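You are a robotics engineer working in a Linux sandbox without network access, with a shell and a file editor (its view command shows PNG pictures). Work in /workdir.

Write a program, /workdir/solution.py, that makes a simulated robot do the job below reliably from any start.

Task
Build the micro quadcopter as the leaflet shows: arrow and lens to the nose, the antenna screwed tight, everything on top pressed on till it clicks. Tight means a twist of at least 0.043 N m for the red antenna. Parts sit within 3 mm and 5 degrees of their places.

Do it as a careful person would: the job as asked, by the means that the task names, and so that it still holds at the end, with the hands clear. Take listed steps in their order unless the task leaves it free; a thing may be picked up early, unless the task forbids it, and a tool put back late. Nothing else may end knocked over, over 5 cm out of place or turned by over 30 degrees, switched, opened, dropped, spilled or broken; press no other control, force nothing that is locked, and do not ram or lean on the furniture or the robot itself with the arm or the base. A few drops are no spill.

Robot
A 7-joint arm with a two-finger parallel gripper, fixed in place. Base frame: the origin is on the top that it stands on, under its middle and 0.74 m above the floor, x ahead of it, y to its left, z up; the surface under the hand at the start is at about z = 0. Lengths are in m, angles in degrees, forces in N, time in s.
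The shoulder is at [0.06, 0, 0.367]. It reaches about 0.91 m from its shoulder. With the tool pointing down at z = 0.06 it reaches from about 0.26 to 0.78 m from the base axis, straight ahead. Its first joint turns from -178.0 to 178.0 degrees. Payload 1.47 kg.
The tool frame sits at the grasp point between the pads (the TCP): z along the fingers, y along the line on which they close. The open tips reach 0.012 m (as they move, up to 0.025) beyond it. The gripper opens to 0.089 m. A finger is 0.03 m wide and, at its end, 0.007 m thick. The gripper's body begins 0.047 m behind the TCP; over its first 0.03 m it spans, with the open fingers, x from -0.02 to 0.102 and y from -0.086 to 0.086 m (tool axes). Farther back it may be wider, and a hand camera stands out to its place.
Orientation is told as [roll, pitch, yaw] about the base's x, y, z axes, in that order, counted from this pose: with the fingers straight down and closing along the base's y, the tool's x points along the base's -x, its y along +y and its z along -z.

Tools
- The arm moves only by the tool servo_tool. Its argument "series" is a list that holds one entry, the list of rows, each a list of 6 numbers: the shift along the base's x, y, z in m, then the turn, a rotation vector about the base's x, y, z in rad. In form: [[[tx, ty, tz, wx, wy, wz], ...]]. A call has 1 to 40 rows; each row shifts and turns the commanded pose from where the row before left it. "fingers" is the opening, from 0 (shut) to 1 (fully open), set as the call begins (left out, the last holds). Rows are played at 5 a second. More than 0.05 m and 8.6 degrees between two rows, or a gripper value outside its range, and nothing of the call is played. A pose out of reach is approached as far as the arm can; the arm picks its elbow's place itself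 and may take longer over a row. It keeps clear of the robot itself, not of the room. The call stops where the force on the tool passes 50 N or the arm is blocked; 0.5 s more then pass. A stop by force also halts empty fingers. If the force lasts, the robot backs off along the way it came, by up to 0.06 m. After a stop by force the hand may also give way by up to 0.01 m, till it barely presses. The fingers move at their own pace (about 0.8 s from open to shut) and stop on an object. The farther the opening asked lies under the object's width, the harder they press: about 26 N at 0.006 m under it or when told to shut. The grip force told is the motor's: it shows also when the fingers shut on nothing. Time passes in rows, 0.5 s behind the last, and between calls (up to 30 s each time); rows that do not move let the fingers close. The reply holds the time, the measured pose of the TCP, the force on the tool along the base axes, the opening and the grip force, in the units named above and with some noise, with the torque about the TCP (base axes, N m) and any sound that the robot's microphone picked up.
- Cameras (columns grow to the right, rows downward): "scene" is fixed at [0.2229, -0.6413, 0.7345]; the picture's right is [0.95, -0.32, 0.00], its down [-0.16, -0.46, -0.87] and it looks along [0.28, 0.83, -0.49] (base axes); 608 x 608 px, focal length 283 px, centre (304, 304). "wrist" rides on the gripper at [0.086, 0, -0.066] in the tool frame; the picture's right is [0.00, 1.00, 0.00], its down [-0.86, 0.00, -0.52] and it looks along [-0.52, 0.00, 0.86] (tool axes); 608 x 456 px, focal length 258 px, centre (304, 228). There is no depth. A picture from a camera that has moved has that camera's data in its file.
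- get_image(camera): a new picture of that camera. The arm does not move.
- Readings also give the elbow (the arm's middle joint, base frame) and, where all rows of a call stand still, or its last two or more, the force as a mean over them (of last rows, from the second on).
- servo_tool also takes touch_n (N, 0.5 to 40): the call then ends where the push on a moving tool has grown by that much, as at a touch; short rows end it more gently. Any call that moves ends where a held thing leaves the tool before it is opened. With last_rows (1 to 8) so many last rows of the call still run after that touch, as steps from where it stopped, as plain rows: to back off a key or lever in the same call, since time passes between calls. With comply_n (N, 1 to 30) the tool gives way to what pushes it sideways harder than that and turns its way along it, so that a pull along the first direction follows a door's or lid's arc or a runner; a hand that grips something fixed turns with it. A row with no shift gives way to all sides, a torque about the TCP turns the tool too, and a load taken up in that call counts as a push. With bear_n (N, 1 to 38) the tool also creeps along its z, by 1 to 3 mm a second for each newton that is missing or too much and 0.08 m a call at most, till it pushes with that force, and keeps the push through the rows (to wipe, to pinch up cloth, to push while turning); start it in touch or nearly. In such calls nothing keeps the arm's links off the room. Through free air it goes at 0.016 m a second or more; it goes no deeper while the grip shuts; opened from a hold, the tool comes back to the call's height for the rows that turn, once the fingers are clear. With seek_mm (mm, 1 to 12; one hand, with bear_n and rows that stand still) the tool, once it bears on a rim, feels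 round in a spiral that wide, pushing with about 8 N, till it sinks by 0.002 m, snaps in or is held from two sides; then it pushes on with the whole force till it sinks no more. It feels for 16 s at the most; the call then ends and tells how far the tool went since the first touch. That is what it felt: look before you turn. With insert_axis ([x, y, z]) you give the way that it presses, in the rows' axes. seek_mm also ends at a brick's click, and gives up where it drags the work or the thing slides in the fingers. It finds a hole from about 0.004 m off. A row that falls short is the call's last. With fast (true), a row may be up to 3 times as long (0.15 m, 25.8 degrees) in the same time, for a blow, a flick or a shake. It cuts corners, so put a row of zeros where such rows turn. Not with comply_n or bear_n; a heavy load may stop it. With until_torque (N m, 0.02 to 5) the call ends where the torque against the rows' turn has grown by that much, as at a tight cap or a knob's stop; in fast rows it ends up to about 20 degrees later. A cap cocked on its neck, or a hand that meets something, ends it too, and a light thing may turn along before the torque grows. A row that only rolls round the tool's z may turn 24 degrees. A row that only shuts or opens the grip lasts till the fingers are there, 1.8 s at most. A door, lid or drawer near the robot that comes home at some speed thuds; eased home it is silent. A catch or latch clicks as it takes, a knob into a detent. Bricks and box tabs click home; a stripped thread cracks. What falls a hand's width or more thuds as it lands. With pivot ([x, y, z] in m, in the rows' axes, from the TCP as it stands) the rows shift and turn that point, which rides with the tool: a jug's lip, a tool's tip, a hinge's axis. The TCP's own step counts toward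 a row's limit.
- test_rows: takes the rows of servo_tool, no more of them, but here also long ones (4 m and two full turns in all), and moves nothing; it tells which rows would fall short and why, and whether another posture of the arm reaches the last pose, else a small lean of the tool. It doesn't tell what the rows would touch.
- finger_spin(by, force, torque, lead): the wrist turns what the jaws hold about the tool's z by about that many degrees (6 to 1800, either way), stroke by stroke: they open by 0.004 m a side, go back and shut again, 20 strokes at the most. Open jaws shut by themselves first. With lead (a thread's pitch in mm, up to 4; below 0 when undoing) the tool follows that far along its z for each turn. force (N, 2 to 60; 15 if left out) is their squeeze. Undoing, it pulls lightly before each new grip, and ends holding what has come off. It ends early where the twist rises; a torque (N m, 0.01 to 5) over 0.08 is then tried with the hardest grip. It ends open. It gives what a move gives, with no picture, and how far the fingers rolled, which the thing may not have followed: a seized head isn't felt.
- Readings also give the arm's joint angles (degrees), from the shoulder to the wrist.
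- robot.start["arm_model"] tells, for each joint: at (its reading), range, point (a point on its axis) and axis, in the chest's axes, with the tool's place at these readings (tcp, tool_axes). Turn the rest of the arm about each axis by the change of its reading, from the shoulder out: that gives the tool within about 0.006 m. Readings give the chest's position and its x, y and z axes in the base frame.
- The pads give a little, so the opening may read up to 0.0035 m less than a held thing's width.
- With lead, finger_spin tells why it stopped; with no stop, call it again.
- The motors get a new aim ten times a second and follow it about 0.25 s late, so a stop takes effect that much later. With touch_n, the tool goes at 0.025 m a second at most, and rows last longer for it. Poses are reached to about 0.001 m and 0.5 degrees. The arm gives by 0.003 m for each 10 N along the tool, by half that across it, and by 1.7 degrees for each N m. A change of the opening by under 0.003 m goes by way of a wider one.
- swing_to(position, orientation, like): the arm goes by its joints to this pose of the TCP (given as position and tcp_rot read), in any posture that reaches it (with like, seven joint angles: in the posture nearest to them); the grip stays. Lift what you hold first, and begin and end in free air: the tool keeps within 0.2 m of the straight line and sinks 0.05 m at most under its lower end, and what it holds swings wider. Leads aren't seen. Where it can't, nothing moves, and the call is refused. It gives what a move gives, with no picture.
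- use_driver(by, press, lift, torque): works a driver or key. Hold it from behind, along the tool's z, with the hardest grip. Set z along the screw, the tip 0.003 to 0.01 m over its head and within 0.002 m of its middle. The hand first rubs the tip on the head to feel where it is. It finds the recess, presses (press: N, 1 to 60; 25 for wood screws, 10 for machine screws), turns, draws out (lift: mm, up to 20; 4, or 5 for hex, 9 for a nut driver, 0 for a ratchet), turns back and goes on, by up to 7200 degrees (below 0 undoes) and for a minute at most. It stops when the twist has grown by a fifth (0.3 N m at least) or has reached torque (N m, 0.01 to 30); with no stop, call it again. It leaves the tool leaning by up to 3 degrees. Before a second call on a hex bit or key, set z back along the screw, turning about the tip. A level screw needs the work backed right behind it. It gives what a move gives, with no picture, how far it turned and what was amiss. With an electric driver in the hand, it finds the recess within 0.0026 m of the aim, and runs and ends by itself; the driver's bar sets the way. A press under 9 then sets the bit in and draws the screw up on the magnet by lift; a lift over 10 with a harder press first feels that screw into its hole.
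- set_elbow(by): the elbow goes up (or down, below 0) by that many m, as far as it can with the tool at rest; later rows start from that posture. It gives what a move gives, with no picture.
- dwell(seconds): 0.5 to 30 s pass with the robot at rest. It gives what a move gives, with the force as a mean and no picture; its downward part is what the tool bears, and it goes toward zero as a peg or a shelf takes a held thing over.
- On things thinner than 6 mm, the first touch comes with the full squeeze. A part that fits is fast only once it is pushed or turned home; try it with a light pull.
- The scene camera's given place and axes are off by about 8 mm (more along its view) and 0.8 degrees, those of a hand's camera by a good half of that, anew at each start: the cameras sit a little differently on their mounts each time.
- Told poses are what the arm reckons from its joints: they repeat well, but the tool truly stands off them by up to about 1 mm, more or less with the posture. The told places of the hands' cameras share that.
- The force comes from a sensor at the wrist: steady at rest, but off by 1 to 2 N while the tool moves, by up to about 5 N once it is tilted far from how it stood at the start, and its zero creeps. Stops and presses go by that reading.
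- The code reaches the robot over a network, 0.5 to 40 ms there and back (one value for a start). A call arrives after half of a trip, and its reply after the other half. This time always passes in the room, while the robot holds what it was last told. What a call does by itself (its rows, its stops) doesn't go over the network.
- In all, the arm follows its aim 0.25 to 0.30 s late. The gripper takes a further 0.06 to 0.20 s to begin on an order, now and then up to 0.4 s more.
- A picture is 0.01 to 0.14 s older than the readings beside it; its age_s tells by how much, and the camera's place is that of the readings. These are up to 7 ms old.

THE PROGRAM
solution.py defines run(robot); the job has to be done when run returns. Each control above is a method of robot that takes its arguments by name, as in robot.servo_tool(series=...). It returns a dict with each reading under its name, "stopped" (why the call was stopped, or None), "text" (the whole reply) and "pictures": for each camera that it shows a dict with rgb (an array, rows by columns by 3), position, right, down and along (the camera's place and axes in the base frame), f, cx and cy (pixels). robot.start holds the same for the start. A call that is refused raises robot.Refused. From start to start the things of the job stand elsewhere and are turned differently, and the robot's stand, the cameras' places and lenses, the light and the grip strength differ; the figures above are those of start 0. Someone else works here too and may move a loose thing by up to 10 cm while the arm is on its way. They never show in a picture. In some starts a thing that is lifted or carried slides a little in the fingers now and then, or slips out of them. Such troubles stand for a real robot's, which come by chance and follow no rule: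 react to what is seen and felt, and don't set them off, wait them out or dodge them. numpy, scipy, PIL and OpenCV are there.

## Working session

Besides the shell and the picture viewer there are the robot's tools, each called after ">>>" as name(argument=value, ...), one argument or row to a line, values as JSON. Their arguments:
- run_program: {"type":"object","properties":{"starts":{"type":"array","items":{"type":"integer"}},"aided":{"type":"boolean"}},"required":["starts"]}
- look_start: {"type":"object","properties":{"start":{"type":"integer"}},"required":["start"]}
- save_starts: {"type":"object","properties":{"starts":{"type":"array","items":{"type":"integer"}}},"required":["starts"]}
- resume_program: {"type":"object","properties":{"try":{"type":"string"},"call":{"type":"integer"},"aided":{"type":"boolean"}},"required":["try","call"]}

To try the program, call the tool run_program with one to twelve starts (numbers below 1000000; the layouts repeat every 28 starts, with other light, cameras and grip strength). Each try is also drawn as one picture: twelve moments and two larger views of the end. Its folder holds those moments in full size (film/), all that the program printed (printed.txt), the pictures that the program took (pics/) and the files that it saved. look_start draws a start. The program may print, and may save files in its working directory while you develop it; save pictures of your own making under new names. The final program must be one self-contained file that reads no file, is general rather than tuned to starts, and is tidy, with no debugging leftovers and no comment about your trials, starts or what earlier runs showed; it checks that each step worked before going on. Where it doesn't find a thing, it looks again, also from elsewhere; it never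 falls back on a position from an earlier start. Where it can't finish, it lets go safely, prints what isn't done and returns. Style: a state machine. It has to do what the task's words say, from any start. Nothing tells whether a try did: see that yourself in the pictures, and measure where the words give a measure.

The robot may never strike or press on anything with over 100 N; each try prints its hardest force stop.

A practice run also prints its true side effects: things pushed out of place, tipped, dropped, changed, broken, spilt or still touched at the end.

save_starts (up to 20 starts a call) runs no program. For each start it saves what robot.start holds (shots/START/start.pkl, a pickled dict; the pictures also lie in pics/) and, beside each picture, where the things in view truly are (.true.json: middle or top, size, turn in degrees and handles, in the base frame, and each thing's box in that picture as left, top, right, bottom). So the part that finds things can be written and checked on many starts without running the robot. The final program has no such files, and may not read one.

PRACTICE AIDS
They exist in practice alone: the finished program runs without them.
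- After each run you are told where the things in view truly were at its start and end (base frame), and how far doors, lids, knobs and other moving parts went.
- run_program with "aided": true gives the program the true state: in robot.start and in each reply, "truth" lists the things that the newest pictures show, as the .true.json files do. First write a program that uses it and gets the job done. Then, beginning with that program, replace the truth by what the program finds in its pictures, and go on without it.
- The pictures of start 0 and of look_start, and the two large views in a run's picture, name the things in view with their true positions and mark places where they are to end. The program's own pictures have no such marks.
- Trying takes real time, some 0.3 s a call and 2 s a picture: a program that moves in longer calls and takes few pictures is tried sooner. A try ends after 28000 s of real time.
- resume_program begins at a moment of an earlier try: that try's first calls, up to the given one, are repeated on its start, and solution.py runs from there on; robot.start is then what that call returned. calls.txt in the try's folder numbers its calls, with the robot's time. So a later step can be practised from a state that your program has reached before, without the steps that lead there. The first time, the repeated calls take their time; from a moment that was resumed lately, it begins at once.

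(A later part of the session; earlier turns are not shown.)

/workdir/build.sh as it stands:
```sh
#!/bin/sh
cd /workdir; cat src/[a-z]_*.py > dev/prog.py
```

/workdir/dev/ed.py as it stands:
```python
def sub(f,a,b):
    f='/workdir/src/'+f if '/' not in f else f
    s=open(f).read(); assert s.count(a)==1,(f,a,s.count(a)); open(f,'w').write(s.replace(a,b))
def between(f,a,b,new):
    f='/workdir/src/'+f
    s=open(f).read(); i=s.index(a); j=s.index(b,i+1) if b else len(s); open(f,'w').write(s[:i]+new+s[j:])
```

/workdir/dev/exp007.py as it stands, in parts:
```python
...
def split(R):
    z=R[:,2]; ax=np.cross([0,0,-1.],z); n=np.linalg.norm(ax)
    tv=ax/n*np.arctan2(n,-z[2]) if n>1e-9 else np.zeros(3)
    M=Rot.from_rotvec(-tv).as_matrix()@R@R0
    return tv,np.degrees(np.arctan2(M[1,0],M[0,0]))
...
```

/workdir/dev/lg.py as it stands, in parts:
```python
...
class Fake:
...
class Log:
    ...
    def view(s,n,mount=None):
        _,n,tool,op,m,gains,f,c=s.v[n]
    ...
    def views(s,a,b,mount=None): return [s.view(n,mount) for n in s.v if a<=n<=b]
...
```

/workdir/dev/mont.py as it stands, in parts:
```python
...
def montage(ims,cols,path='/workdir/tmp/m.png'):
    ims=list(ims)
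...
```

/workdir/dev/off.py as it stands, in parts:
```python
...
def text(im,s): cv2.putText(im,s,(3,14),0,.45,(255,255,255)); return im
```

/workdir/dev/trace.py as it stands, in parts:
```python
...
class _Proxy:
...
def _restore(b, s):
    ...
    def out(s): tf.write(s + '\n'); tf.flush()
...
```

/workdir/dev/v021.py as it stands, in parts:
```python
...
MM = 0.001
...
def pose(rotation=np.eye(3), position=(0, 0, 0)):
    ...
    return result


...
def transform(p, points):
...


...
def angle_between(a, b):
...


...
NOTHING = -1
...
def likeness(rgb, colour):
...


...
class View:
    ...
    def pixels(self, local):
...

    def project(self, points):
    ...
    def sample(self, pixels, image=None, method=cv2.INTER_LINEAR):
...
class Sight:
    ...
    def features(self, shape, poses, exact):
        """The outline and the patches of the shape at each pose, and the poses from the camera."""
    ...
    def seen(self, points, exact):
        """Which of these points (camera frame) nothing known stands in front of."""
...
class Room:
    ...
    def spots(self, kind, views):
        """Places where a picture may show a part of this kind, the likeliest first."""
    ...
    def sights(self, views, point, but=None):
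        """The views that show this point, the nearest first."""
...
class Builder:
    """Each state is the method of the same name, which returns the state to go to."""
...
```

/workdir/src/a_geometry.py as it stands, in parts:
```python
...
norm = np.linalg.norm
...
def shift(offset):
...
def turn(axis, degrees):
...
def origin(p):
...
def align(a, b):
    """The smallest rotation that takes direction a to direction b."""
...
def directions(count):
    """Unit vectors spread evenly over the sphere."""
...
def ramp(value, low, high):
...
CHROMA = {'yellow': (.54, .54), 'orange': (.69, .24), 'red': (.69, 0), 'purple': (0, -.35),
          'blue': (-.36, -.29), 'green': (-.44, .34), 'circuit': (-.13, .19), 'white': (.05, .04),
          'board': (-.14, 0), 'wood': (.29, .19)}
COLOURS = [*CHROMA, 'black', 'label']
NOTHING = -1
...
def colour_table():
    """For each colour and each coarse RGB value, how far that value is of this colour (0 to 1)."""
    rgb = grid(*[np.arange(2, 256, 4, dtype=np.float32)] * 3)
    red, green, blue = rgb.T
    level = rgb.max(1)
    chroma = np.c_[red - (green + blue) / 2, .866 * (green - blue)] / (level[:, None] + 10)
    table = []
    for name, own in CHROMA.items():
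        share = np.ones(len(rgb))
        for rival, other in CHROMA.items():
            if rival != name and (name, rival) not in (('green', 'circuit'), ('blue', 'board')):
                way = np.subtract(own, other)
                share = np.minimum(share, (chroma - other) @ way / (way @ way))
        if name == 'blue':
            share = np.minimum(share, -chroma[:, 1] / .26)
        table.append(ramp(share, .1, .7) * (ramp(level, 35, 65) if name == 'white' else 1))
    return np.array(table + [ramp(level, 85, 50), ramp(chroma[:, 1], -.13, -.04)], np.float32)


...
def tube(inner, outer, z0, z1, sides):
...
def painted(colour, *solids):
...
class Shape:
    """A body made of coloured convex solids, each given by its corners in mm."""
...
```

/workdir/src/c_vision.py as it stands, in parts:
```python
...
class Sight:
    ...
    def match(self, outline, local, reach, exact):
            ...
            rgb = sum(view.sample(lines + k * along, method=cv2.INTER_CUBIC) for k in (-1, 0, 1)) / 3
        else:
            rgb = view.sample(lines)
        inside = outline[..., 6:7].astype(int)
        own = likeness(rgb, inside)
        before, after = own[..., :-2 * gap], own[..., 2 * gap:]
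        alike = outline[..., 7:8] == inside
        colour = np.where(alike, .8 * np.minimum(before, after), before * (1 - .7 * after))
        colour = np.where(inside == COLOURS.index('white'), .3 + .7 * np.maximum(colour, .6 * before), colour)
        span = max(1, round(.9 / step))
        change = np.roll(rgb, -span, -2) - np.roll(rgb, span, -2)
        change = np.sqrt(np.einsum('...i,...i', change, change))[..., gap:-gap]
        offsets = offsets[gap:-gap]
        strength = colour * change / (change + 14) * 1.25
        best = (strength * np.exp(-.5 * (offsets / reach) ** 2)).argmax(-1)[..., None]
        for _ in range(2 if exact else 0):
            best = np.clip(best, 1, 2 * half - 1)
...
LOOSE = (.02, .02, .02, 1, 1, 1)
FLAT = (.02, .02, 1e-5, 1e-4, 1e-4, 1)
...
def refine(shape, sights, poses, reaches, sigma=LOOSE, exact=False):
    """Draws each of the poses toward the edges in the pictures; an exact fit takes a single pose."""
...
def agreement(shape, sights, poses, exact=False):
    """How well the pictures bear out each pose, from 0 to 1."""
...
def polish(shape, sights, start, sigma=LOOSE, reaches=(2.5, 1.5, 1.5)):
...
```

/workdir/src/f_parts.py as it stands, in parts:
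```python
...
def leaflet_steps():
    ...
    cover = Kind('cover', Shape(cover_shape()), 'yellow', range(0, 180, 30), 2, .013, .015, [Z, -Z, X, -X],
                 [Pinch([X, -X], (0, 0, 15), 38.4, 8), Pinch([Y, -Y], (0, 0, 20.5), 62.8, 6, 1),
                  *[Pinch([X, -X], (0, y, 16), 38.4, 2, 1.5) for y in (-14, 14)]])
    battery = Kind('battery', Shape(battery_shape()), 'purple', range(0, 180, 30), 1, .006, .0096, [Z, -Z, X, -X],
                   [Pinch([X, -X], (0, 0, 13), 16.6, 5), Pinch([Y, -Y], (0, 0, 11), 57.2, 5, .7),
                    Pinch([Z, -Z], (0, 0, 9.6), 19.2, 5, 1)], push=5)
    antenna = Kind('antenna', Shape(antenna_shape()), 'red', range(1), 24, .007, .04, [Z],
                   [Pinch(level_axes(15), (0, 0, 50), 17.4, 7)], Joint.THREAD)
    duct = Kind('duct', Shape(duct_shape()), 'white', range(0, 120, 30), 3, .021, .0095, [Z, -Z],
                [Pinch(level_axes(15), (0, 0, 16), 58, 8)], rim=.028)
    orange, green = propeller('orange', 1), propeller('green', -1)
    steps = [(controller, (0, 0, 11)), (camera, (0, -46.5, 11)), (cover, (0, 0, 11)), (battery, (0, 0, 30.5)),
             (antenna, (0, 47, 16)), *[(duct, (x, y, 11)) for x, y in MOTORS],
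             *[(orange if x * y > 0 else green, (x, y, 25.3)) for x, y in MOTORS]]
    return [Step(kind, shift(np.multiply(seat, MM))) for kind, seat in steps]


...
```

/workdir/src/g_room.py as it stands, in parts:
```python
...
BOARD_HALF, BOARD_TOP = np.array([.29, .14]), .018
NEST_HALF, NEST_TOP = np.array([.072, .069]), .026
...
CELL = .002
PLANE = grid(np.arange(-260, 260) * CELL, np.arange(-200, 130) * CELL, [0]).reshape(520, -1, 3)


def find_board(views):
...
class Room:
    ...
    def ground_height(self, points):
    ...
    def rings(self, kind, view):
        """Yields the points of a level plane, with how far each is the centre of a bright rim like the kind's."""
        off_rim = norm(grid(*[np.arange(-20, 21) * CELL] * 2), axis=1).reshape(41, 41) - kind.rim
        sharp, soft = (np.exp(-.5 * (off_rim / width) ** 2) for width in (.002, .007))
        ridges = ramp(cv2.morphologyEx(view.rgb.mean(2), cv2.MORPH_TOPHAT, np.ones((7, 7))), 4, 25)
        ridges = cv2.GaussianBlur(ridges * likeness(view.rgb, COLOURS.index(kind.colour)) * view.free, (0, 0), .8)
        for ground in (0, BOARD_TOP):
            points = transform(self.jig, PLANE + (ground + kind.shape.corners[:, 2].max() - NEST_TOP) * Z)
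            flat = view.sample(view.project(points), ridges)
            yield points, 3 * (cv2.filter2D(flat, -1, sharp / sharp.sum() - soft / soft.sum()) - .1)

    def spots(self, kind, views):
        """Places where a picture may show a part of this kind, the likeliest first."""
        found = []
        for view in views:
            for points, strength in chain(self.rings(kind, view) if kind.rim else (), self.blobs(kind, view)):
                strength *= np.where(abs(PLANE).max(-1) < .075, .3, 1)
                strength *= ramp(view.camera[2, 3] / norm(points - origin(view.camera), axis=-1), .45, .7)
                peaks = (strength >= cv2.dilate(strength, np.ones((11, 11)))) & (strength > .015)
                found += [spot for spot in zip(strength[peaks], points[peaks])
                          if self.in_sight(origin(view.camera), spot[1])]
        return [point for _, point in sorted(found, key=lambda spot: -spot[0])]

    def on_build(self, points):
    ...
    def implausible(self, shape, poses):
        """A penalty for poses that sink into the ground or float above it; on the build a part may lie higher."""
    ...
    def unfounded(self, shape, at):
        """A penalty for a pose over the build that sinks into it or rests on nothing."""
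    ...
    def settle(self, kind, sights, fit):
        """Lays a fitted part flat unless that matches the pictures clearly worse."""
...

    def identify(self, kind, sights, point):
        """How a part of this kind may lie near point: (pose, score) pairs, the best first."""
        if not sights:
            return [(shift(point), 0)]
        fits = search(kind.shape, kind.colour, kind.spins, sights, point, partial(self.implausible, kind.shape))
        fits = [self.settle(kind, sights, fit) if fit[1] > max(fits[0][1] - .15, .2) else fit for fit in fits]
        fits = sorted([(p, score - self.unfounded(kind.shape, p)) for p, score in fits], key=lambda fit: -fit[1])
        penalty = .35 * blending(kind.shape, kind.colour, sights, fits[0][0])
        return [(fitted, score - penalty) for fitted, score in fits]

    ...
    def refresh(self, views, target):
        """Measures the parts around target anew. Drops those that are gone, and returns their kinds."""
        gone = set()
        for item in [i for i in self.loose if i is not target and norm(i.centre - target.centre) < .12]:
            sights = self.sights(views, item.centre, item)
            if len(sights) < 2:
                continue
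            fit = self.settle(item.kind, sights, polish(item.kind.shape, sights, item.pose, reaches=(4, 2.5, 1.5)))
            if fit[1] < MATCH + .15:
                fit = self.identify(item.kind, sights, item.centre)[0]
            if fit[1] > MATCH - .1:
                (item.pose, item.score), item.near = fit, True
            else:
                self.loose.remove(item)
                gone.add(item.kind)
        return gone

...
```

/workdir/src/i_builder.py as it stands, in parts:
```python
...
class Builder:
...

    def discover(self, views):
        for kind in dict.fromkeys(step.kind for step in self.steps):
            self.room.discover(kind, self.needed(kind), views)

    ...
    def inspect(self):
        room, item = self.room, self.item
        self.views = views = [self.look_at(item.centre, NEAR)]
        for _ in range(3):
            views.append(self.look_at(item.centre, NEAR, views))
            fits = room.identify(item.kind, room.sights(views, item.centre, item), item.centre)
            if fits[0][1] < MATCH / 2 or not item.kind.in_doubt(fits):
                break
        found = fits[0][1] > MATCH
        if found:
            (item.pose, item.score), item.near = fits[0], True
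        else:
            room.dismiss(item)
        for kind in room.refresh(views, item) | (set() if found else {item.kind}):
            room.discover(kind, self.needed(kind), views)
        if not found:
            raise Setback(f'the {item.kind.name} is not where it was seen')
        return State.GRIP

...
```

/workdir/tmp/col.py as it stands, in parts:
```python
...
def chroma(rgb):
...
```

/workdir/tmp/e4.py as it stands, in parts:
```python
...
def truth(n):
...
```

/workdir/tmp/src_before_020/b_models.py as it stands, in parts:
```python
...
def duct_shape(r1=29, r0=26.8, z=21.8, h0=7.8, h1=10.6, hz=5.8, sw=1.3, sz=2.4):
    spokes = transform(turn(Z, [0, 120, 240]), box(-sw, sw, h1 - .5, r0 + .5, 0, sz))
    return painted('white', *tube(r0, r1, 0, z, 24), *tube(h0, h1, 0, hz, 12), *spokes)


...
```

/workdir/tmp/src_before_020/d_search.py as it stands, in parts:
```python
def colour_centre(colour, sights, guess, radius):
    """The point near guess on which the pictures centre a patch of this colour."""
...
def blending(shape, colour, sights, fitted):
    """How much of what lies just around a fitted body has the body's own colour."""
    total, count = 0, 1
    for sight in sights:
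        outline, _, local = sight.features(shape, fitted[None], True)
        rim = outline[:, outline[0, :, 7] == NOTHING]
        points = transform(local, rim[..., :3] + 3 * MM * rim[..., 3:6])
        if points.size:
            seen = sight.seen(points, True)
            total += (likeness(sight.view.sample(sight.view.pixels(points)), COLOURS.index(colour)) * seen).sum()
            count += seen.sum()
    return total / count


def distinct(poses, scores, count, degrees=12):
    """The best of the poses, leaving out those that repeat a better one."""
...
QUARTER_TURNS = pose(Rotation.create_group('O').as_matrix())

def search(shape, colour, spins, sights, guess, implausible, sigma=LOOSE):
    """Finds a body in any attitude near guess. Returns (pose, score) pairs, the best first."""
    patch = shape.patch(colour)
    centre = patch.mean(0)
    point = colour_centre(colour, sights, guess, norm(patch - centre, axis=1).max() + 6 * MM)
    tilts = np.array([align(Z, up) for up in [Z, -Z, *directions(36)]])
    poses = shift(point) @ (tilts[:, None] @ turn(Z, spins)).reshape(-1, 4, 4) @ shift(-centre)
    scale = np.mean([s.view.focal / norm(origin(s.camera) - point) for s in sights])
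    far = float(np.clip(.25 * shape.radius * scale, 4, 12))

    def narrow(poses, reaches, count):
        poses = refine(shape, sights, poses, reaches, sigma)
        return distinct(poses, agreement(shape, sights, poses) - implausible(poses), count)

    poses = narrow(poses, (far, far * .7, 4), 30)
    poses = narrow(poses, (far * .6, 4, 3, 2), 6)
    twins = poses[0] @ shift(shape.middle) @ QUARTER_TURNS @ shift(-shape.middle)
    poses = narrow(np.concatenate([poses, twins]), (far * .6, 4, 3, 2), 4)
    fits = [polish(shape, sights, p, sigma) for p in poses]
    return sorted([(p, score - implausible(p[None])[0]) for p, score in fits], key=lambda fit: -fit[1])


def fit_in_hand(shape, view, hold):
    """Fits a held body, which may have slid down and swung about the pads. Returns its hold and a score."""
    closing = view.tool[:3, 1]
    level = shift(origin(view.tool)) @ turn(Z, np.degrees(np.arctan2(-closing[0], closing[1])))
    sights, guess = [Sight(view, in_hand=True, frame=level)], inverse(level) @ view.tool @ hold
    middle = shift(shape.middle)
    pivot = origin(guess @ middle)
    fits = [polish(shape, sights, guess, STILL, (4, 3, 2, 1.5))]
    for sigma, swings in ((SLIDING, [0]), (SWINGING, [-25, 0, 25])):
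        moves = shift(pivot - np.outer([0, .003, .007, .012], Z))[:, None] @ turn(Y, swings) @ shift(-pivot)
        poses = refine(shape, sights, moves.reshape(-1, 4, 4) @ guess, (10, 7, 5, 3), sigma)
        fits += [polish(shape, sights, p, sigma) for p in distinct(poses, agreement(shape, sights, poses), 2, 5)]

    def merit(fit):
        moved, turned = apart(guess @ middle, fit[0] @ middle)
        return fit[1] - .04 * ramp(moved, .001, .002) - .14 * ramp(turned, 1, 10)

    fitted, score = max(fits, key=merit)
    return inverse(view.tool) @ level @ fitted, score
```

```bash
cd /workdir && cat > tmp/e5.py <<'E'
import sys,json; sys.path.insert(0,'/workdir/dev')
from lg import *
from lg import _restore
D={k:[] for k in ('in_wood','out_wood','in_board','out_board')}
for f in sorted(glob.glob('/workdir/runs/02?_start*')):
    L=Log(f.split('/')[-1])
    for k,e in enumerate(L.states[:-1]):
        nxt=L.states[k+1]
        if e[1]!='inspect' or nxt[1]!='grip': continue
        b=Builder(Fake(L.start)); _restore(b,nxt[3]); it=b.item
        if it.kind.name!='duct': continue
        where='wood' if it.pose[2,3]<.008 else 'board'
        for sight in b.room.sights(L.views(e[2]+1,nxt[2])+L.views(0,25,b.arm.mount)[1:],it.centre,it)[:4]:
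            outline, patches, local = sight.features(it.kind.shape, it.pose[None], True)
            p=transform(local,patches[...,:3]); D['in_'+where].append(sight.view.sample(sight.view.pixels(p))[sight.seen(p,True)])
            rim = outline[:, outline[0, :, 7] == NOTHING]; p=transform(local, rim[..., :3] + 3 * MM * rim[..., 3:6])
            if p.size: D['out_'+where].append(sight.view.sample(sight.view.pixels(p))[sight.seen(p,True)])
ims=[]
for k,v in D.items():
    rgb=np.vstack(v); r,g,b=rgb.T; lv=rgb.max(1); c=(r-(g+b)/2)/(lv+10)
    H=np.histogram2d(lv,c,bins=(60,70),range=((0,240),(-.3,.4)))[0]; H=(255*(H/H.max())**.5).astype(np.uint8)
    im=cv2.applyColorMap(cv2.resize(H,None,fx=6,fy=6,interpolation=cv2.INTER_NEAREST),cv2.COLORMAP_JET)[...,::-1].copy()
    for x in range(0,70,10): cv2.line(im,(x*6,0),(x*6,360),(255,255,255),1)
    for y in range(0,60,10): cv2.line(im,(0,y*6),(420,y*6),(255,255,255),1)
    ims.append(text(im,k+' x -.3...4, y 0..240'))
montage(ims,2)
pickle.dump(D,open('/workdir/tmp/ductcol.pkl','wb'))
E
python tmp/e5.py
```

```text
(no output)
```

View /workdir/tmp/m.png

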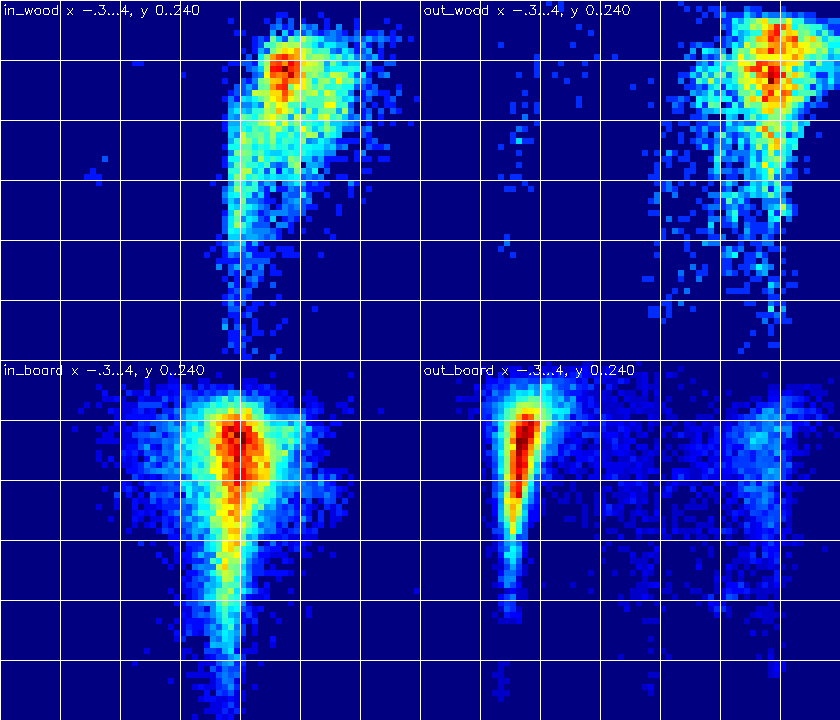

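```bash
cd /workdir && cp -r src tmp/src_021 && cat > tmp/p1.py <<'E'
import sys; sys.path.insert(0,'/workdir/dev')
from ed import *
sub('a_geometry.py',"COLOURS = [*CHROMA, 'black', 'label']","COLOURS = [*CHROMA, 'black', 'label', 'shaded']   # the last is white that takes a tint from around it")
sub('a_geometry.py',"""    return np.array(table + [ramp(level, 85, 50), ramp(chroma[:, 1], -.13, -.04)], np.float32)""",
"""    warmth, cast = chroma[:, 0], abs(chroma[:, 1] - .04 - chroma[:, 0] / 2)
    shaded = ramp(warmth, -.1, -.03) * ramp(warmth, .28, .2) * ramp(cast, .14, .07) * ramp(level, 22, 38)
    return np.array(table + [ramp(level, 85, 50), ramp(chroma[:, 1], -.13, -.04), shaded], np.float32)""")
sub('b_models.py',"return painted('white', *tube(r0","return painted('shaded', *tube(r0")
sub('f_parts.py',"Shape(duct_shape()), 'white'","Shape(duct_shape()), 'shaded'")
sub('c_vision.py',"""        colour = np.where(inside == COLOURS.index('white'), .3""","""        pale = (inside == COLOURS.index('white')) | (inside == COLOURS.index('shaded'))
        colour = np.where(pale, .3""")
between('d_search.py',"def search(","def fit_in_hand",'''def search(kind, sights, guess, likely, implausible):
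    """Finds a part in any attitude near guess, or at one of the likely poses. Returns (pose, score) pairs."""
    shape, patch = kind.shape, kind.shape.patch(kind.colour)
    centre = patch.mean(0)
    point = colour_centre(kind.colour, sights, guess, norm(patch - centre, axis=1).max() + 6 * MM)
    tilts = np.array([align(Z, up) for up in [Z, -Z, *directions(36)]])
    poses = shift(point) @ (tilts[:, None] @ turn(Z, kind.spins)).reshape(-1, 4, 4) @ shift(-centre)
    scale = np.mean([s.view.focal / norm(origin(s.camera) - point) for s in sights])
    far = float(np.clip(.25 * shape.radius * scale, 4, 12))

    def narrow(poses, reaches, count, sigma=LOOSE):
        poses = refine(shape, sights, poses, reaches, sigma)
        return distinct(poses, agreement(shape, sights, poses) - implausible(poses), count)

    likely = narrow(likely, (far * .6, 4, 3, 2), 2, FLAT)
    poses = narrow(poses, (far, far * .7, 4), 30)
    poses = narrow(poses, (far * .6, 4, 3, 2), 6)
    twins = poses[0] @ shift(shape.middle) @ QUARTER_TURNS @ shift(-shape.middle)
    poses = narrow(np.concatenate([poses, twins]), (far * .6, 4, 3, 2), 4)
    fits = [polish(shape, sights, p) for p in [*poses, *likely]]
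    return [(p, score - implausible(p[None])[0]) for p, score in fits]


''')
between('g_room.py',"    def identify(","    def discover(",'''    def lying_at(self, kind, point):
        """The poses in which a part may lie flat on the ground under point."""
        spins = turn(Z, np.arange(0, 360 / kind.symmetry, 30))
        poses = np.concatenate([spins @ align(rest, Z) for rest in kind.rests]) @ shift(-kind.shape.middle)
        heights = self.ground_height(point) - transform(poses, kind.shape.corners)[..., 2].min(1)
        return shift(point * (1, 1, 0) + np.outer(heights, Z)) @ poses

    def identify(self, kind, sights, point, earlier=()):
        """How a part of this kind may lie near point, perhaps as it did earlier: (pose, score), the best first."""
        if not sights:
            return [(shift(point), 0)]
        likely = np.array([*self.lying_at(kind, point), *earlier])
        fits = search(kind, sights, point, likely, partial(self.implausible, kind.shape))
        top = max(score for _, score in fits)
        fits = [self.settle(kind, sights, fit) if fit[1] > max(top - .15, .2) else fit for fit in fits]
        fits = sorted([(p, score - self.unfounded(kind.shape, p)) for p, score in fits], key=lambda fit: -fit[1])
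        penalty = .35 * blending(kind.shape, kind.colour, sights, fits[0][0])
        return [(fitted, score - penalty) for fitted, score in fits]

''')
sub('g_room.py',"fit = self.identify(item.kind, sights, item.centre)[0]","fit = self.identify(item.kind, sights, item.centre, [item.pose])[0]")
sub('i_builder.py',"room.sights(views, item.centre, item), item.centre)","room.sights(views, item.centre, item), item.centre, [item.pose])")
E
python tmp/p1.py && ./build.sh && (python tmp/e3.py duct 0 > tmp/o0.txt & python tmp/e3.py duct 1 > tmp/o1.txt; wait; cat tmp/o0.txt tmp/o1.txt | sort)
```

```text
015_start1 7 duc 0.78, duc 0.74, duc 0.70, duc 0.70 29.8s
015_start10 7 duc 0.82, duc 0.80, duc 0.78, duc 0.70 29.2s
015_start13 7 duc 0.67, duc 0.65, duc 0.64, duc 0.33 36.2s
015_start16 7 duc 0.73, duc 0.70, duc 0.67, duc 0.63 11.6s
015_start21 7 duc 0.86, duc 0.69, duc 0.65, duc 0.48 26.5s
015_start27 7 duc 0.82, duc 0.66, duc 0.45, duc 0.42!!(154 t127), MISS duc [0.23, 0.085, 0.011] t0 30.4s
015_start6 7 duc 0.80, duc 0.79, duc 0.78, duc 0.50 29.6s
015_start8 7 duc 0.74, duc 0.74, duc 0.69, duc 0.60 10.4s
020_start17 7 duc 0.78, duc 0.73, duc 0.48, duc 0.40 27.5s
020_start2 7 duc 0.76!!(130 t0), duc 0.75, duc 0.75, duc 0.32 28.0s
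020_start3 7 duc 0.83, duc 0.81, duc 0.73, duc 0.67 22.2s
020_start7 7 duc 0.68, duc 0.66, duc 0.54, duc 0.38 28.5s
021_start11 7 duc 0.75, duc 0.74, duc 0.48, duc 0.30!!(268 t9), MISS duc [0.342, 0.074, 0.023] t26 25.5s
021_start12 7 duc 0.80, duc 0.80, duc 0.76, duc 0.51 10.6s
021_start14 7 duc 0.79, duc 0.78, duc 0.78, duc 0.54 9.6s
021_start17 7 duc 0.80, duc 0.74, duc 0.50, duc 0.43 25.8s
021_start2 7 duc 0.77!!(130 t0), duc 0.75, duc 0.71, duc 0.33 21.8s
021_start25 7 duc 0.73, duc 0.69, duc 0.46, duc 0.44 25.9s
021_start4 7 duc 0.76, duc 0.64, duc 0.63, duc 0.43 11.5s
021_start9 7 duc 0.79, duc 0.76, duc 0.73, duc 0.47 25.5s
```

```bash
cd /workdir && cat > tmp/e6.py <<'E'
import sys,json; sys.path.insert(0,'/workdir/dev'); sys.path.insert(0,'/workdir/tmp')
from lg import *
from lg import _restore
from e4 import truth
half=int(sys.argv[1])
for q,f in enumerate(sorted(glob.glob('/workdir/runs/015_start*')+glob.glob('/workdir/runs/02?_start*'))):
    if q%2!=half: continue
    name=f.split('/')[-1]; L=Log(name); T=truth(int(name.split('start')[1]))
    e=[e for e in L.states if e[3]['room']][0]; b=Builder(Fake(L.start)); _restore(b,e[3]); r=b.room; r.loose=[]
    V=L.views(0,e[2],b.arm.mount)[1:]; V=V[-9:-2]
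    K=b.steps[5].kind; t=time.time(); P=r.spots(K,V); t=time.time()-t; tried=[]; out=[]
    for p in P:
        if any(norm((p-o)[:2])<.035 for o in tried): continue
        tried.append(p); d=min(norm((p-x['centre'])[:2]) for x in T if 'duct' in x['name'])
        if d<.03 or len(tried)<8:
            S=r.sights(V,p)[:2]
            if not S: continue
            pose_,s=r.identify(K,S,p)[0]; bl=blending(K.shape,K.colour,S,pose_)
            out.append('%s#%d %.2f b%.2f t%d'%('R%d'%(d*1000) if d<.03 else 'f',len(tried),s+.35*bl,bl,angle_between(pose_[:3,2],Z)))
        if len(tried)>30: break
    print(name[-11:],'%.1f'%t,' | '.join(out),flush=True)
E
export OMP_NUM_THREADS=1 OPENBLAS_NUM_THREADS=1; (python tmp/e6.py 0 > tmp/o0.txt & python tmp/e6.py 1 > tmp/o1.txt; wait; cat tmp/o0.txt tmp/o1.txt | sort)
```

```text
015_start1 0.9 R1#1 0.80 b0.07 t0 | R2#2 0.78 b0.12 t0 | R1#3 0.79 b0.28 t0 | f#4 0.42 b0.51 t26 | f#5 0.09 b0.16 t54 | f#6 0.40 b0.51 t96 | f#7 0.20 b0.17 t62 | R8#13 0.78 b0.22 t28
015_start10 0.8 R0#1 0.86 b0.12 t0 | R0#2 0.84 b0.16 t0 | R1#3 0.82 b0.05 t0 | f#4 0.51 b0.13 t134 | f#5 0.18 b0.34 t14 | f#6 0.14 b0.33 t178 | f#7 0.08 b0.08 t161 | R7#12 0.79 b0.25 t25
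015_start13 0.7 R0#1 0.73 b0.18 t0 | R1#2 0.57 b0.68 t0 | R2#3 0.73 b0.20 t0 | R0#4 0.71 b0.19 t0 | f#5 0.36 b0.50 t52 | f#6 0.32 b0.57 t0 | f#7 0.38 b0.36 t137
015_start16 0.6 R1#1 0.77 b0.27 t0 | R1#2 0.77 b0.20 t0 | R1#3 0.78 b0.14 t0 | R1#4 0.75 b0.34 t0 | f#5 0.38 b0.31 t124 | f#6 0.47 b0.19 t50 | f#7 0.60 b0.63 t85
015_start21 0.8 R0#1 0.88 b0.05 t0 | R3#2 0.61 b0.37 t0 | f#3 0.13 b0.17 t79 | f#4 0.42 b0.18 t133 | f#5 0.21 b0.42 t107 | f#6 0.29 b0.13 t118 | f#7 0.17 b0.26 t1 | R6#10 0.78 b0.27 t32 | R12#17 0.85 b0.57 t33
015_start27 0.7 R2#1 0.86 b0.13 t0 | R1#2 0.64 b0.54 t0 | R2#3 0.60 b0.62 t0 | f#4 0.53 b0.31 t127 | f#5 0.42 b0.48 t179 | f#6 0.22 b0.02 t100 | f#7 0.11 b0.13 t178 | R7#13 0.78 b0.35 t32
015_start6 0.7 R0#1 0.81 b0.07 t0 | R0#2 0.84 b0.12 t0 | R1#3 0.83 b0.13 t0 | R0#4 0.63 b0.37 t0 | f#5 0.43 b0.15 t127 | f#6 0.51 b0.15 t134 | f#7 0.83 b0.07 t0
015_start8 0.7 R1#1 0.77 b0.09 t0 | R0#2 0.79 b0.15 t0 | R1#3 0.76 b0.20 t0 | R0#4 0.68 b0.21 t0 | f#5 0.42 b0.38 t106 | f#6 0.41 b0.52 t179 | f#7 0.31 b0.25 t90
020_start17 0.7 R1#1 0.61 b0.61 t0 | R2#2 0.81 b0.09 t0 | R0#3 0.80 b0.20 t0 | R2#4 0.60 b0.35 t0 | f#5 0.45 b0.45 t106 | f#6 0.48 b0.36 t62 | f#7 0.50 b0.39 t110
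020_start2 0.7 R2#1 0.81 b0.16 t0 | f#2 0.82 b0.17 t0 | R2#3 0.81 b0.16 t0 | R3#4 0.57 b0.71 t0 | f#5 0.45 b0.65 t30 | f#6 0.31 b0.51 t0 | f#7 0.37 b0.59 t33
020_start3 0.7 R0#1 0.84 b0.08 t0 | R1#2 0.86 b0.09 t0 | f#3 0.53 b0.77 t60 | f#4 0.46 b0.86 t179 | f#5 0.12 b0.10 t0 | f#6 0.53 b0.30 t120 | f#7 0.21 b0.35 t0 | R2#9 0.84 b0.47 t36 | R4#15 0.84 b0.31 t27
020_start7 0.7 R0#1 0.72 b0.19 t1 | R1#2 0.76 b0.21 t0 | R1#3 0.59 b0.60 t2 | R14#4 0.73 b0.56 t22 | f#5 0.16 b0.00 t91 | f#6 0.27 b0.25 t146 | f#7 0.18 b0.39 t177
021_start11 0.7 R0#1 0.82 b0.20 t0 | R1#2 0.81 b0.20 t0 | R0#3 0.59 b0.31 t0 | f#4 0.41 b0.36 t112 | f#5 0.41 b0.57 t104 | f#6 0.45 b0.82 t179 | f#7 0.09 b0.07 t124 | R5#22 0.81 b0.54 t28
021_start12 0.7 R1#1 0.83 b0.10 t0 | R0#2 0.81 b0.03 t0 | R0#3 0.80 b0.12 t0 | R1#4 0.63 b0.35 t0 | f#5 0.51 b0.29 t121 | f#6 0.34 b0.37 t81 | f#7 0.34 b0.44 t14
021_start14 0.7 R0#1 0.82 b0.12 t0 | R0#2 0.81 b0.05 t0 | R1#3 0.65 b0.30 t0 | R1#4 0.81 b0.08 t0 | f#5 0.49 b0.22 t118 | f#6 0.19 b0.01 t82 | f#7 0.50 b0.77 t38
021_start17 0.7 R1#1 0.63 b0.58 t0 | R1#2 0.83 b0.08 t0 | R1#3 0.79 b0.17 t0 | R2#4 0.62 b0.35 t0 | f#5 0.52 b0.29 t104 | f#6 0.49 b0.45 t0 | f#7 0.48 b0.39 t171
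021_start2 0.7 f#1 0.83 b0.16 t0 | R2#2 0.77 b0.17 t0 | R2#3 0.81 b0.17 t0 | R3#4 0.58 b0.72 t0 | f#5 0.47 b0.64 t67 | f#6 0.25 b0.32 t179 | f#7 0.21 b0.33 t179
021_start25 0.7 R0#1 0.76 b0.20 t0 | R1#2 0.78 b0.15 t0 | R1#3 0.59 b0.43 t0 | f#4 0.44 b0.89 t179 | f#5 0.33 b0.26 t18 | R13#6 0.72 b0.75 t21 | f#7 0.41 b0.38 t179 | R23#19 0.56 b0.74 t142
021_start4 0.8 R1#1 0.81 b0.15 t0 | R1#2 0.56 b0.36 t0 | R1#3 0.72 b0.26 t0 | f#4 0.52 b0.30 t126 | f#5 0.51 b0.61 t31 | f#6 0.80 b0.44 t20 | f#7 0.22 b0.25 t31 | R12#17 0.80 b0.44 t20
021_start9 0.7 R0#1 0.82 b0.11 t0 | R1#2 0.81 b0.14 t0 | R0#3 0.79 b0.18 t0 | R0#4 0.60 b0.37 t0 | f#5 0.41 b0.20 t71 | f#6 0.47 b0.25 t116 | f#7 0.42 b0.19 t113
```

```bash
cd /workdir && cat > tmp/p2.py <<'E'
import sys; sys.path.insert(0,'/workdir/dev')
from ed import *
sub('d_search.py',"""            total += (likeness(sight.view.sample(sight.view.pixels(points)), COLOURS.index(colour)) * seen).sum()
""","""            alike = likeness(sight.view.sample(sight.view.pixels(points)), COLOURS.index(colour))
            total += (ramp(alike, .6, 1) * seen).sum()
""")
sub('g_room.py','''        """Yields the points of a level plane, with how far each is the centre of a bright rim like the kind's."""''',
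'''        """Yields the points of planes, with how far each is the centre of a bright rim like the kind's.

        The planes are those of a rim over the table, over the board, and leaning on each edge of the board.
        """''')
between('g_room.py',"        for ground in (0, BOARD_TOP):\n            points","    def spots(",'''        board = self.jig @ shift((BOARD_TOP - NEST_TOP) * Z)
        slopes = [(board @ turn(Z, 90 * side) @ shift(-BOARD_HALF[1 - side % 2] * Y) @ turn(X, 27), STRIP)
                  for side in range(4)]
        for base, plane in [(board @ shift(-BOARD_TOP * Z), PLANE), (board, PLANE), *slopes]:
            points = transform(base, plane + kind.shape.corners[:, 2].max() * Z)
            flat = view.sample(view.project(points), ridges)
            yield points, 3 * (cv2.filter2D(flat, -1, sharp / sharp.sum() - soft / soft.sum()) - .1)

''')
sub('g_room.py',"strength *= np.where(abs(PLANE).max(-1) < .075, .3, 1)","strength *= np.where(self.on_build(points), .3, 1)")
sub('g_room.py',"""reshape(520, -1, 3)
""","""reshape(520, -1, 3)
STRIP = PLANE[90:-90, 165:225]
""")
E
python tmp/p2.py && ./build.sh; export OMP_NUM_THREADS=1 OPENBLAS_NUM_THREADS=1; (python tmp/e6.py 0 > tmp/o0.txt & python tmp/e6.py 1 > tmp/o1.txt; wait; cat tmp/o0.txt tmp/o1.txt | sort)
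```

```text
015_start1 1.2 R1#1 0.80 b0.05 t0 | R2#2 0.78 b0.08 t0 | R1#3 0.79 b0.16 t0 | R4#4 0.80 b0.09 t29 | f#5 0.42 b0.50 t26 | f#6 0.09 b0.15 t54 | f#7 0.40 b0.49 t96
015_start10 1.1 R0#1 0.86 b0.07 t0 | R0#2 0.84 b0.08 t0 | R1#3 0.82 b0.03 t0 | R5#4 0.78 b0.12 t26 | f#5 0.51 b0.13 t134 | f#6 0.18 b0.05 t14 | f#7 0.14 b0.03 t178
015_start13 0.8 R0#1 0.73 b0.13 t0 | R1#2 0.57 b0.47 t0 | R2#3 0.73 b0.15 t0 | R0#4 0.71 b0.16 t0 | f#5 0.36 b0.09 t52 | f#6 0.32 b0.25 t0 | f#7 0.38 b0.34 t137
015_start16 0.8 R1#1 0.77 b0.21 t0 | R1#2 0.77 b0.10 t0 | R1#3 0.78 b0.08 t0 | R1#4 0.75 b0.25 t0 | f#5 0.38 b0.23 t124 | f#6 0.47 b0.18 t50 | f#7 0.60 b0.57 t85
015_start21 0.8 R0#1 0.88 b0.03 t0 | R3#2 0.61 b0.13 t0 | f#3 0.13 b0.15 t79 | f#4 0.42 b0.17 t133 | R7#5 0.85 b0.36 t33 | R7#6 0.78 b0.20 t32 | f#7 0.21 b0.39 t107
015_start27 0.8 R2#1 0.86 b0.08 t0 | R1#2 0.64 b0.33 t0 | R2#3 0.60 b0.41 t0 | R6#4 0.79 b0.26 t32 | f#5 0.53 b0.31 t127 | f#6 0.42 b0.47 t179 | f#7 0.22 b0.01 t100
015_start6 0.8 R0#1 0.81 b0.04 t0 | R0#2 0.84 b0.07 t0 | R1#3 0.83 b0.08 t0 | R0#4 0.63 b0.10 t0 | f#5 0.43 b0.06 t127 | f#6 0.51 b0.15 t134 | f#7 0.83 b0.04 t0
015_start8 0.8 R1#1 0.77 b0.06 t0 | R0#2 0.79 b0.09 t0 | R1#3 0.76 b0.14 t0 | R0#4 0.68 b0.16 t0 | f#5 0.42 b0.31 t106 | f#6 0.41 b0.51 t179 | f#7 0.31 b0.25 t90
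020_start17 0.8 R1#1 0.61 b0.33 t0 | R2#2 0.81 b0.05 t0 | R0#3 0.80 b0.11 t0 | R2#4 0.60 b0.17 t0 | f#5 0.45 b0.30 t106 | f#6 0.48 b0.35 t62 | f#7 0.50 b0.38 t110
020_start2 0.8 R2#1 0.81 b0.12 t0 | f#2 0.82 b0.11 t0 | R2#3 0.81 b0.11 t0 | R3#4 0.57 b0.49 t0 | f#5 0.45 b0.47 t30 | f#6 0.31 b0.15 t0 | f#7 0.37 b0.59 t33
020_start3 0.8 R0#1 0.84 b0.04 t0 | R4#2 0.83 b0.12 t27 | R1#3 0.86 b0.06 t0 | R6#4 0.83 b0.34 t36 | f#5 0.53 b0.70 t60 | f#6 0.46 b0.84 t179 | f#7 0.12 b0.09 t0
020_start7 0.8 R0#1 0.72 b0.13 t1 | R1#2 0.76 b0.13 t0 | R1#3 0.59 b0.35 t2 | R3#4 0.74 b0.42 t22 | f#5 0.16 b0.00 t91 | f#6 0.27 b0.05 t146 | f#7 0.18 b0.05 t177
021_start11 0.8 R0#1 0.82 b0.13 t0 | R1#2 0.81 b0.14 t0 | R0#3 0.59 b0.12 t0 | R6#4 0.79 b0.35 t27 | f#5 0.41 b0.30 t112 | f#6 0.41 b0.54 t104 | f#7 0.45 b0.79 t179
021_start12 0.8 R1#1 0.83 b0.06 t0 | R0#2 0.81 b0.01 t0 | R0#3 0.80 b0.10 t0 | R1#4 0.63 b0.16 t0 | f#5 0.51 b0.28 t121 | f#6 0.34 b0.19 t81 | f#7 0.34 b0.43 t14
021_start14 0.8 R0#1 0.82 b0.07 t0 | R0#2 0.81 b0.04 t0 | R1#3 0.65 b0.14 t0 | R1#4 0.81 b0.07 t0 | f#5 0.49 b0.21 t118 | f#6 0.19 b0.00 t82 | f#7 0.50 b0.72 t38
021_start17 0.8 R1#1 0.63 b0.28 t0 | R1#2 0.83 b0.05 t0 | R1#3 0.79 b0.09 t0 | R2#4 0.62 b0.18 t0 | f#5 0.52 b0.20 t104 | f#6 0.49 b0.43 t0 | f#7 0.48 b0.39 t171
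021_start2 0.8 f#1 0.83 b0.11 t0 | R2#2 0.77 b0.13 t0 | R2#3 0.81 b0.11 t0 | R3#4 0.58 b0.53 t0 | f#5 0.47 b0.52 t67 | f#6 0.25 b0.21 t179 | f#7 0.21 b0.06 t179
021_start25 0.8 R0#1 0.76 b0.14 t0 | R1#2 0.78 b0.09 t0 | R1#3 0.59 b0.22 t0 | R4#4 0.74 b0.44 t21 | f#5 0.44 b0.86 t179 | f#6 0.33 b0.24 t18 | f#7 0.41 b0.36 t179
021_start4 0.9 R1#1 0.81 b0.11 t0 | R1#2 0.56 b0.12 t0 | R1#3 0.72 b0.18 t0 | f#4 0.52 b0.29 t126 | f#5 0.51 b0.60 t31 | f#6 0.80 b0.24 t20 | R5#7 0.79 b0.24 t20
021_start9 0.9 R0#1 0.82 b0.07 t0 | R1#2 0.81 b0.10 t0 | R0#3 0.79 b0.11 t0 | R0#4 0.60 b0.16 t0 | f#5 0.41 b0.12 t71 | f#6 0.47 b0.25 t116 | f#7 0.42 b0.19 t113
```

```bash
cd /workdir && cat > tmp/p3.py <<'E'
import sys; sys.path.insert(0,'/workdir/dev')
from ed import *
sub('d_search.py',"""        rim = outline[:, outline[0, :, 7] == NOTHING]
""","""        outward = (outline[0, :, 3:6] * (outline[0, :, :3] - shape.middle)).sum(1)
        rim = outline[:, (outline[0, :, 7] == NOTHING) & (outward > .4 * outward.max(initial=0))]
""")
E
python tmp/p3.py && ./build.sh; export OMP_NUM_THREADS=1 OPENBLAS_NUM_THREADS=1; (python tmp/e6.py 0 > tmp/o0.txt & python tmp/e6.py 1 > tmp/o1.txt; wait; cat tmp/o0.txt tmp/o1.txt | sort); python tmp/e2.py all | awk '{print $1,$2,$3,$6,$9,$10,$11,$12,$15,$18,$19,$21,$22,$24}'
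```

```text
015_start1 1.2 R1#1 0.80 b0.00 t0 | R2#2 0.78 b0.05 t0 | R1#3 0.79 b0.05 t0 | R4#4 0.80 b0.08 t29 | f#5 0.42 b0.51 t26 | f#6 0.09 b0.00 t54 | f#7 0.40 b0.39 t96
015_start10 1.3 R0#1 0.86 b0.05 t0 | R0#2 0.84 b0.03 t0 | R1#3 0.82 b0.01 t0 | R5#4 0.78 b0.02 t26 | f#5 0.51 b0.18 t134 | f#6 0.18 b0.02 t14 | f#7 0.14 b0.02 t178
015_start13 1.0 R0#1 0.73 b0.00 t0 | R1#2 0.57 b0.25 t0 | R2#3 0.73 b0.10 t0 | R0#4 0.71 b0.00 t0 | f#5 0.36 b0.10 t52 | f#6 0.32 b0.29 t0 | f#7 0.38 b0.39 t137
015_start16 1.0 R1#1 0.77 b0.10 t0 | R1#2 0.77 b0.03 t0 | R1#3 0.78 b0.05 t0 | R1#4 0.75 b0.08 t0 | f#5 0.38 b0.22 t124 | f#6 0.47 b0.19 t50 | f#7 0.60 b0.60 t85
015_start21 1.1 R0#1 0.88 b0.00 t0 | R3#2 0.61 b0.05 t0 | f#3 0.13 b0.17 t79 | f#4 0.42 b0.21 t133 | R7#5 0.85 b0.31 t33 | R7#6 0.78 b0.08 t32 | f#7 0.21 b0.32 t107
015_start27 1.1 R2#1 0.86 b0.09 t0 | R1#2 0.64 b0.10 t0 | R2#3 0.60 b0.26 t0 | R6#4 0.79 b0.08 t32 | f#5 0.53 b0.41 t127 | f#6 0.42 b0.43 t179 | f#7 0.22 b0.00 t100
015_start6 0.9 R0#1 0.81 b0.00 t0 | R0#2 0.84 b0.05 t0 | R1#3 0.83 b0.03 t0 | R0#4 0.63 b0.02 t0 | f#5 0.43 b0.04 t127 | f#6 0.51 b0.17 t134 | f#7 0.83 b0.04 t0
015_start8 0.9 R1#1 0.77 b0.00 t0 | R0#2 0.79 b0.05 t0 | R1#3 0.76 b0.03 t0 | R0#4 0.68 b0.13 t0 | f#5 0.42 b0.23 t106 | f#6 0.41 b0.39 t179 | f#7 0.31 b0.42 t90
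020_start17 1.1 R1#1 0.61 b0.26 t0 | R2#2 0.81 b0.05 t0 | R0#3 0.80 b0.04 t0 | R2#4 0.60 b0.06 t0 | f#5 0.45 b0.27 t106 | f#6 0.48 b0.43 t62 | f#7 0.50 b0.38 t110
020_start2 1.1 R2#1 0.81 b0.05 t0 | f#2 0.82 b0.06 t0 | R2#3 0.81 b0.13 t0 | R3#4 0.57 b0.54 t0 | f#5 0.45 b0.49 t30 | f#6 0.31 b0.08 t0 | f#7 0.37 b0.67 t33
020_start3 1.0 R0#1 0.84 b0.00 t0 | R4#2 0.83 b0.02 t27 | R1#3 0.86 b0.06 t0 | R6#4 0.83 b0.20 t36 | f#5 0.53 b0.55 t60 | f#6 0.46 b0.61 t179 | f#7 0.12 b0.11 t0
020_start7 1.0 R0#1 0.72 b0.02 t1 | R1#2 0.76 b0.05 t0 | R1#3 0.59 b0.25 t2 | R3#4 0.74 b0.31 t22 | f#5 0.16 b0.00 t91 | f#6 0.27 b0.07 t146 | f#7 0.18 b0.01 t177
021_start11 1.0 R0#1 0.82 b0.08 t0 | R1#2 0.81 b0.04 t0 | R0#3 0.59 b0.08 t0 | R6#4 0.79 b0.19 t27 | f#5 0.41 b0.26 t112 | f#6 0.41 b0.53 t104 | f#7 0.45 b0.53 t179
021_start12 1.1 R1#1 0.83 b0.05 t0 | R0#2 0.81 b0.00 t0 | R0#3 0.80 b0.05 t0 | R1#4 0.63 b0.05 t0 | f#5 0.51 b0.34 t121 | f#6 0.34 b0.20 t81 | f#7 0.34 b0.45 t14
021_start14 1.1 R0#1 0.82 b0.09 t0 | R0#2 0.81 b0.00 t0 | R1#3 0.65 b0.02 t0 | R1#4 0.81 b0.00 t0 | f#5 0.49 b0.27 t118 | f#6 0.19 b0.00 t82 | f#7 0.50 b0.65 t38
021_start17 1.1 R1#1 0.63 b0.19 t0 | R1#2 0.83 b0.05 t0 | R1#3 0.79 b0.04 t0 | R2#4 0.62 b0.07 t0 | f#5 0.52 b0.20 t104 | f#6 0.49 b0.36 t0 | f#7 0.48 b0.27 t171
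021_start2 1.0 f#1 0.83 b0.08 t0 | R2#2 0.77 b0.06 t0 | R2#3 0.81 b0.12 t0 | R3#4 0.58 b0.47 t0 | f#5 0.47 b0.61 t67 | f#6 0.25 b0.13 t179 | f#7 0.21 b0.00 t179
021_start25 1.0 R0#1 0.76 b0.04 t0 | R1#2 0.78 b0.05 t0 | R1#3 0.59 b0.04 t0 | R4#4 0.74 b0.33 t21 | f#5 0.44 b0.69 t179 | f#6 0.33 b0.30 t18 | f#7 0.41 b0.39 t179
021_start4 1.2 R1#1 0.81 b0.02 t0 | R1#2 0.56 b0.09 t0 | R1#3 0.72 b0.10 t0 | f#4 0.52 b0.42 t126 | f#5 0.51 b0.82 t31 | f#6 0.80 b0.11 t20 | R5#7 0.79 b0.11 t20
021_start9 1.0 R0#1 0.82 b0.06 t0 | R1#2 0.81 b0.02 t0 | R0#3 0.79 b0.07 t0 | R0#4 0.60 b0.05 t0 | f#5 0.41 b0.10 t71 | f#6 0.47 b0.32 t116 | f#7 0.42 b0.26 t113
/020_start3 201 grip 0.0 0.77 | id 0.79 0.0 bl 0.01 pol 0.81 0.01
/020_start3 232 grip 27.2 0.75 | id 0.79 27.4 bl 0.12 pol 0.79 0.07
/020_start3 265 grip 0.0 0.71 | id 0.82 0.0 bl 0.01 pol 0.82 0.02
/020_start3 290 grip 36.8 0.70 | id 0.75 35.9 bl 0.11 pol 0.78 0.11
/020_start3 318 grip 9.9 0.67 | id 0.77 0.0 bl 0.05 pol 0.61 0.06
/020_start7 205 grip 0.0 0.62 | id 0.74 0.0 bl 0.00 pol 0.78 0.01
/020_start7 236 grip 0.7 0.58 | id 0.73 0.0 bl 0.00 pol 0.77 0.00
/020_start7 266 grip 21.3 0.52 | id 0.70 20.1 bl 0.14 pol 0.69 0.11
/020_start7 297 choose 135.8 0.49 | id 0.20 180.0 bl 0.54 pol 0.37 0.73
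/020_start7 321 grip 153.2 0.32 | id 0.70 0.2 bl 0.10 pol 0.40 0.20
021_start11 199 grip 0.3 0.68 | id 0.76 0.2 bl 0.05 pol 0.78 0.05
021_start11 230 grip 0.1 0.72 | id 0.77 0.3 bl 0.05 pol 0.79 0.05
021_start11 260 grip 0.0 0.62 | id 0.81 0.1 bl 0.06 pol 0.83 0.06
021_start11 290 grip 26.6 0.70 | id 0.76 26.3 bl 0.13 pol 0.81 0.12
021_start11 321 grip 0.0 0.43 | id 0.59 0.0 bl 0.14 pol 0.68 0.15
021_start12 193 grip 0.0 0.69 | id 0.80 0.0 bl 0.00 pol 0.83 0.00
021_start12 224 grip 0.0 0.67 | id 0.73 0.0 bl 0.04 pol 0.75 0.03
021_start12 234 grip 0.0 0.63 | id 0.80 0.0 bl 0.00 pol 0.83 0.00
021_start12 265 grip 0.0 0.40 | id 0.68 0.0 bl 0.09 pol 0.74 0.10
021_start12 295 choose 0.0 0.59 | id 0.04 178.6 bl 0.00 pol 0.04 0.00
021_start12 301 grip 0.0 0.64 | id 0.73 0.0 bl 0.02 pol 0.77 0.02
021_start14 213 choose 0.0 0.64 | id 0.69 0.0 bl 0.02 pol 0.70 0.03
021_start14 222 grip 0.0 0.64 | id 0.79 0.0 bl 0.00 pol 0.83 0.01
021_start14 250 grip 0.1 0.77 | id 0.81 0.4 bl 0.00 pol 0.81 0.00
021_start14 274 grip 0.0 0.46 | id 0.57 0.0 bl 0.06 pol 0.64 0.04
021_start17 446 grip 0.0 0.69 | id 0.80 0.1 bl 0.02 pol 0.81 0.03
021_start17 476 choose 0.1 0.67 | id 0.69 0.4 bl 0.03 pol 0.70 0.03
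021_start17 485 choose 149.9 0.47 | id 0.22 76.1 bl 0.52 pol 0.11 0.18
021_start17 491 grip 0.0 0.43 | id 0.59 0.0 bl 0.15 pol 0.69 0.16
021_start17 527 grip 0.1 0.47 | id 0.62 0.1 bl 0.20 pol 0.69 0.21
021_start17 572 grip 0.0 0.58 | id 0.75 0.2 bl 0.02 pol 0.75 0.02
/021_start2 208 grip 0.0 0.68 | id 0.83 0.2 bl 0.00 pol 0.83 0.00
/021_start2 231 grip 0.0 0.65 | id 0.76 0.2 bl 0.06 pol 0.78 0.06
/021_start2 262 grip 0.0 0.58 | id 0.78 0.2 bl 0.00 pol 0.78 0.00
/021_start2 276 grip 0.1 0.67 | id 0.75 0.0 bl 0.03 pol 0.77 0.03
/021_start2 300 grip 0.0 0.44 | id 0.64 0.1 bl 0.10 pol 0.68 0.10
021_start25 255 grip 0.4 0.63 | id 0.83 0.1 bl 0.02 pol 0.84 0.02
021_start25 288 grip 0.1 0.75 | id 0.76 0.0 bl 0.06 pol 0.82 0.06
021_start25 315 choose 133.0 0.51 | id 0.18 103.9 bl 0.61 pol 0.42 0.57
021_start25 321 grip 20.0 0.43 | id 0.70 20.3 bl 0.21 pol 0.77 0.23
021_start25 372 choose 72.1 0.43 | id 0.17 120.4 bl 0.35 pol 0.40 0.09
021_start25 378 grip 0.5 0.41 | id 0.67 0.1 bl 0.12 pol 0.65 0.13
/021_start9 177 grip 0.0 0.69 | id 0.75 0.3 bl 0.12 pol 0.79 0.12
/021_start9 207 grip 0.0 0.64 | id 0.72 0.4 bl 0.02 pol 0.73 0.02
/021_start9 232 grip 0.0 0.60 | id 0.83 0.1 bl 0.03 pol 0.85 0.04
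/021_start9 262 choose 125.0 0.44 | id 0.25 124.9 bl 0.47 pol 0.19 0.30
/021_start9 284 choose 108.7 0.47 | id 0.27 104.6 bl 0.15 pol 0.30 0.25
/021_start9 293 choose 152.2 0.81 | id 0.14 59.5 bl 0.88 pol 0.10 0.27
/021_start9 299 choose 149.2 0.45 | id 0.21 180.0 bl 0.41 pol 0.35 0.25
/021_start9 305 choose 125.3 0.40 | id 0.19 76.8 bl 0.13 pol 0.24 0.38
/021_start9 311 grip 0.0 0.43 | id 0.63 0.1 bl 0.12 pol 0.67 0.14
```

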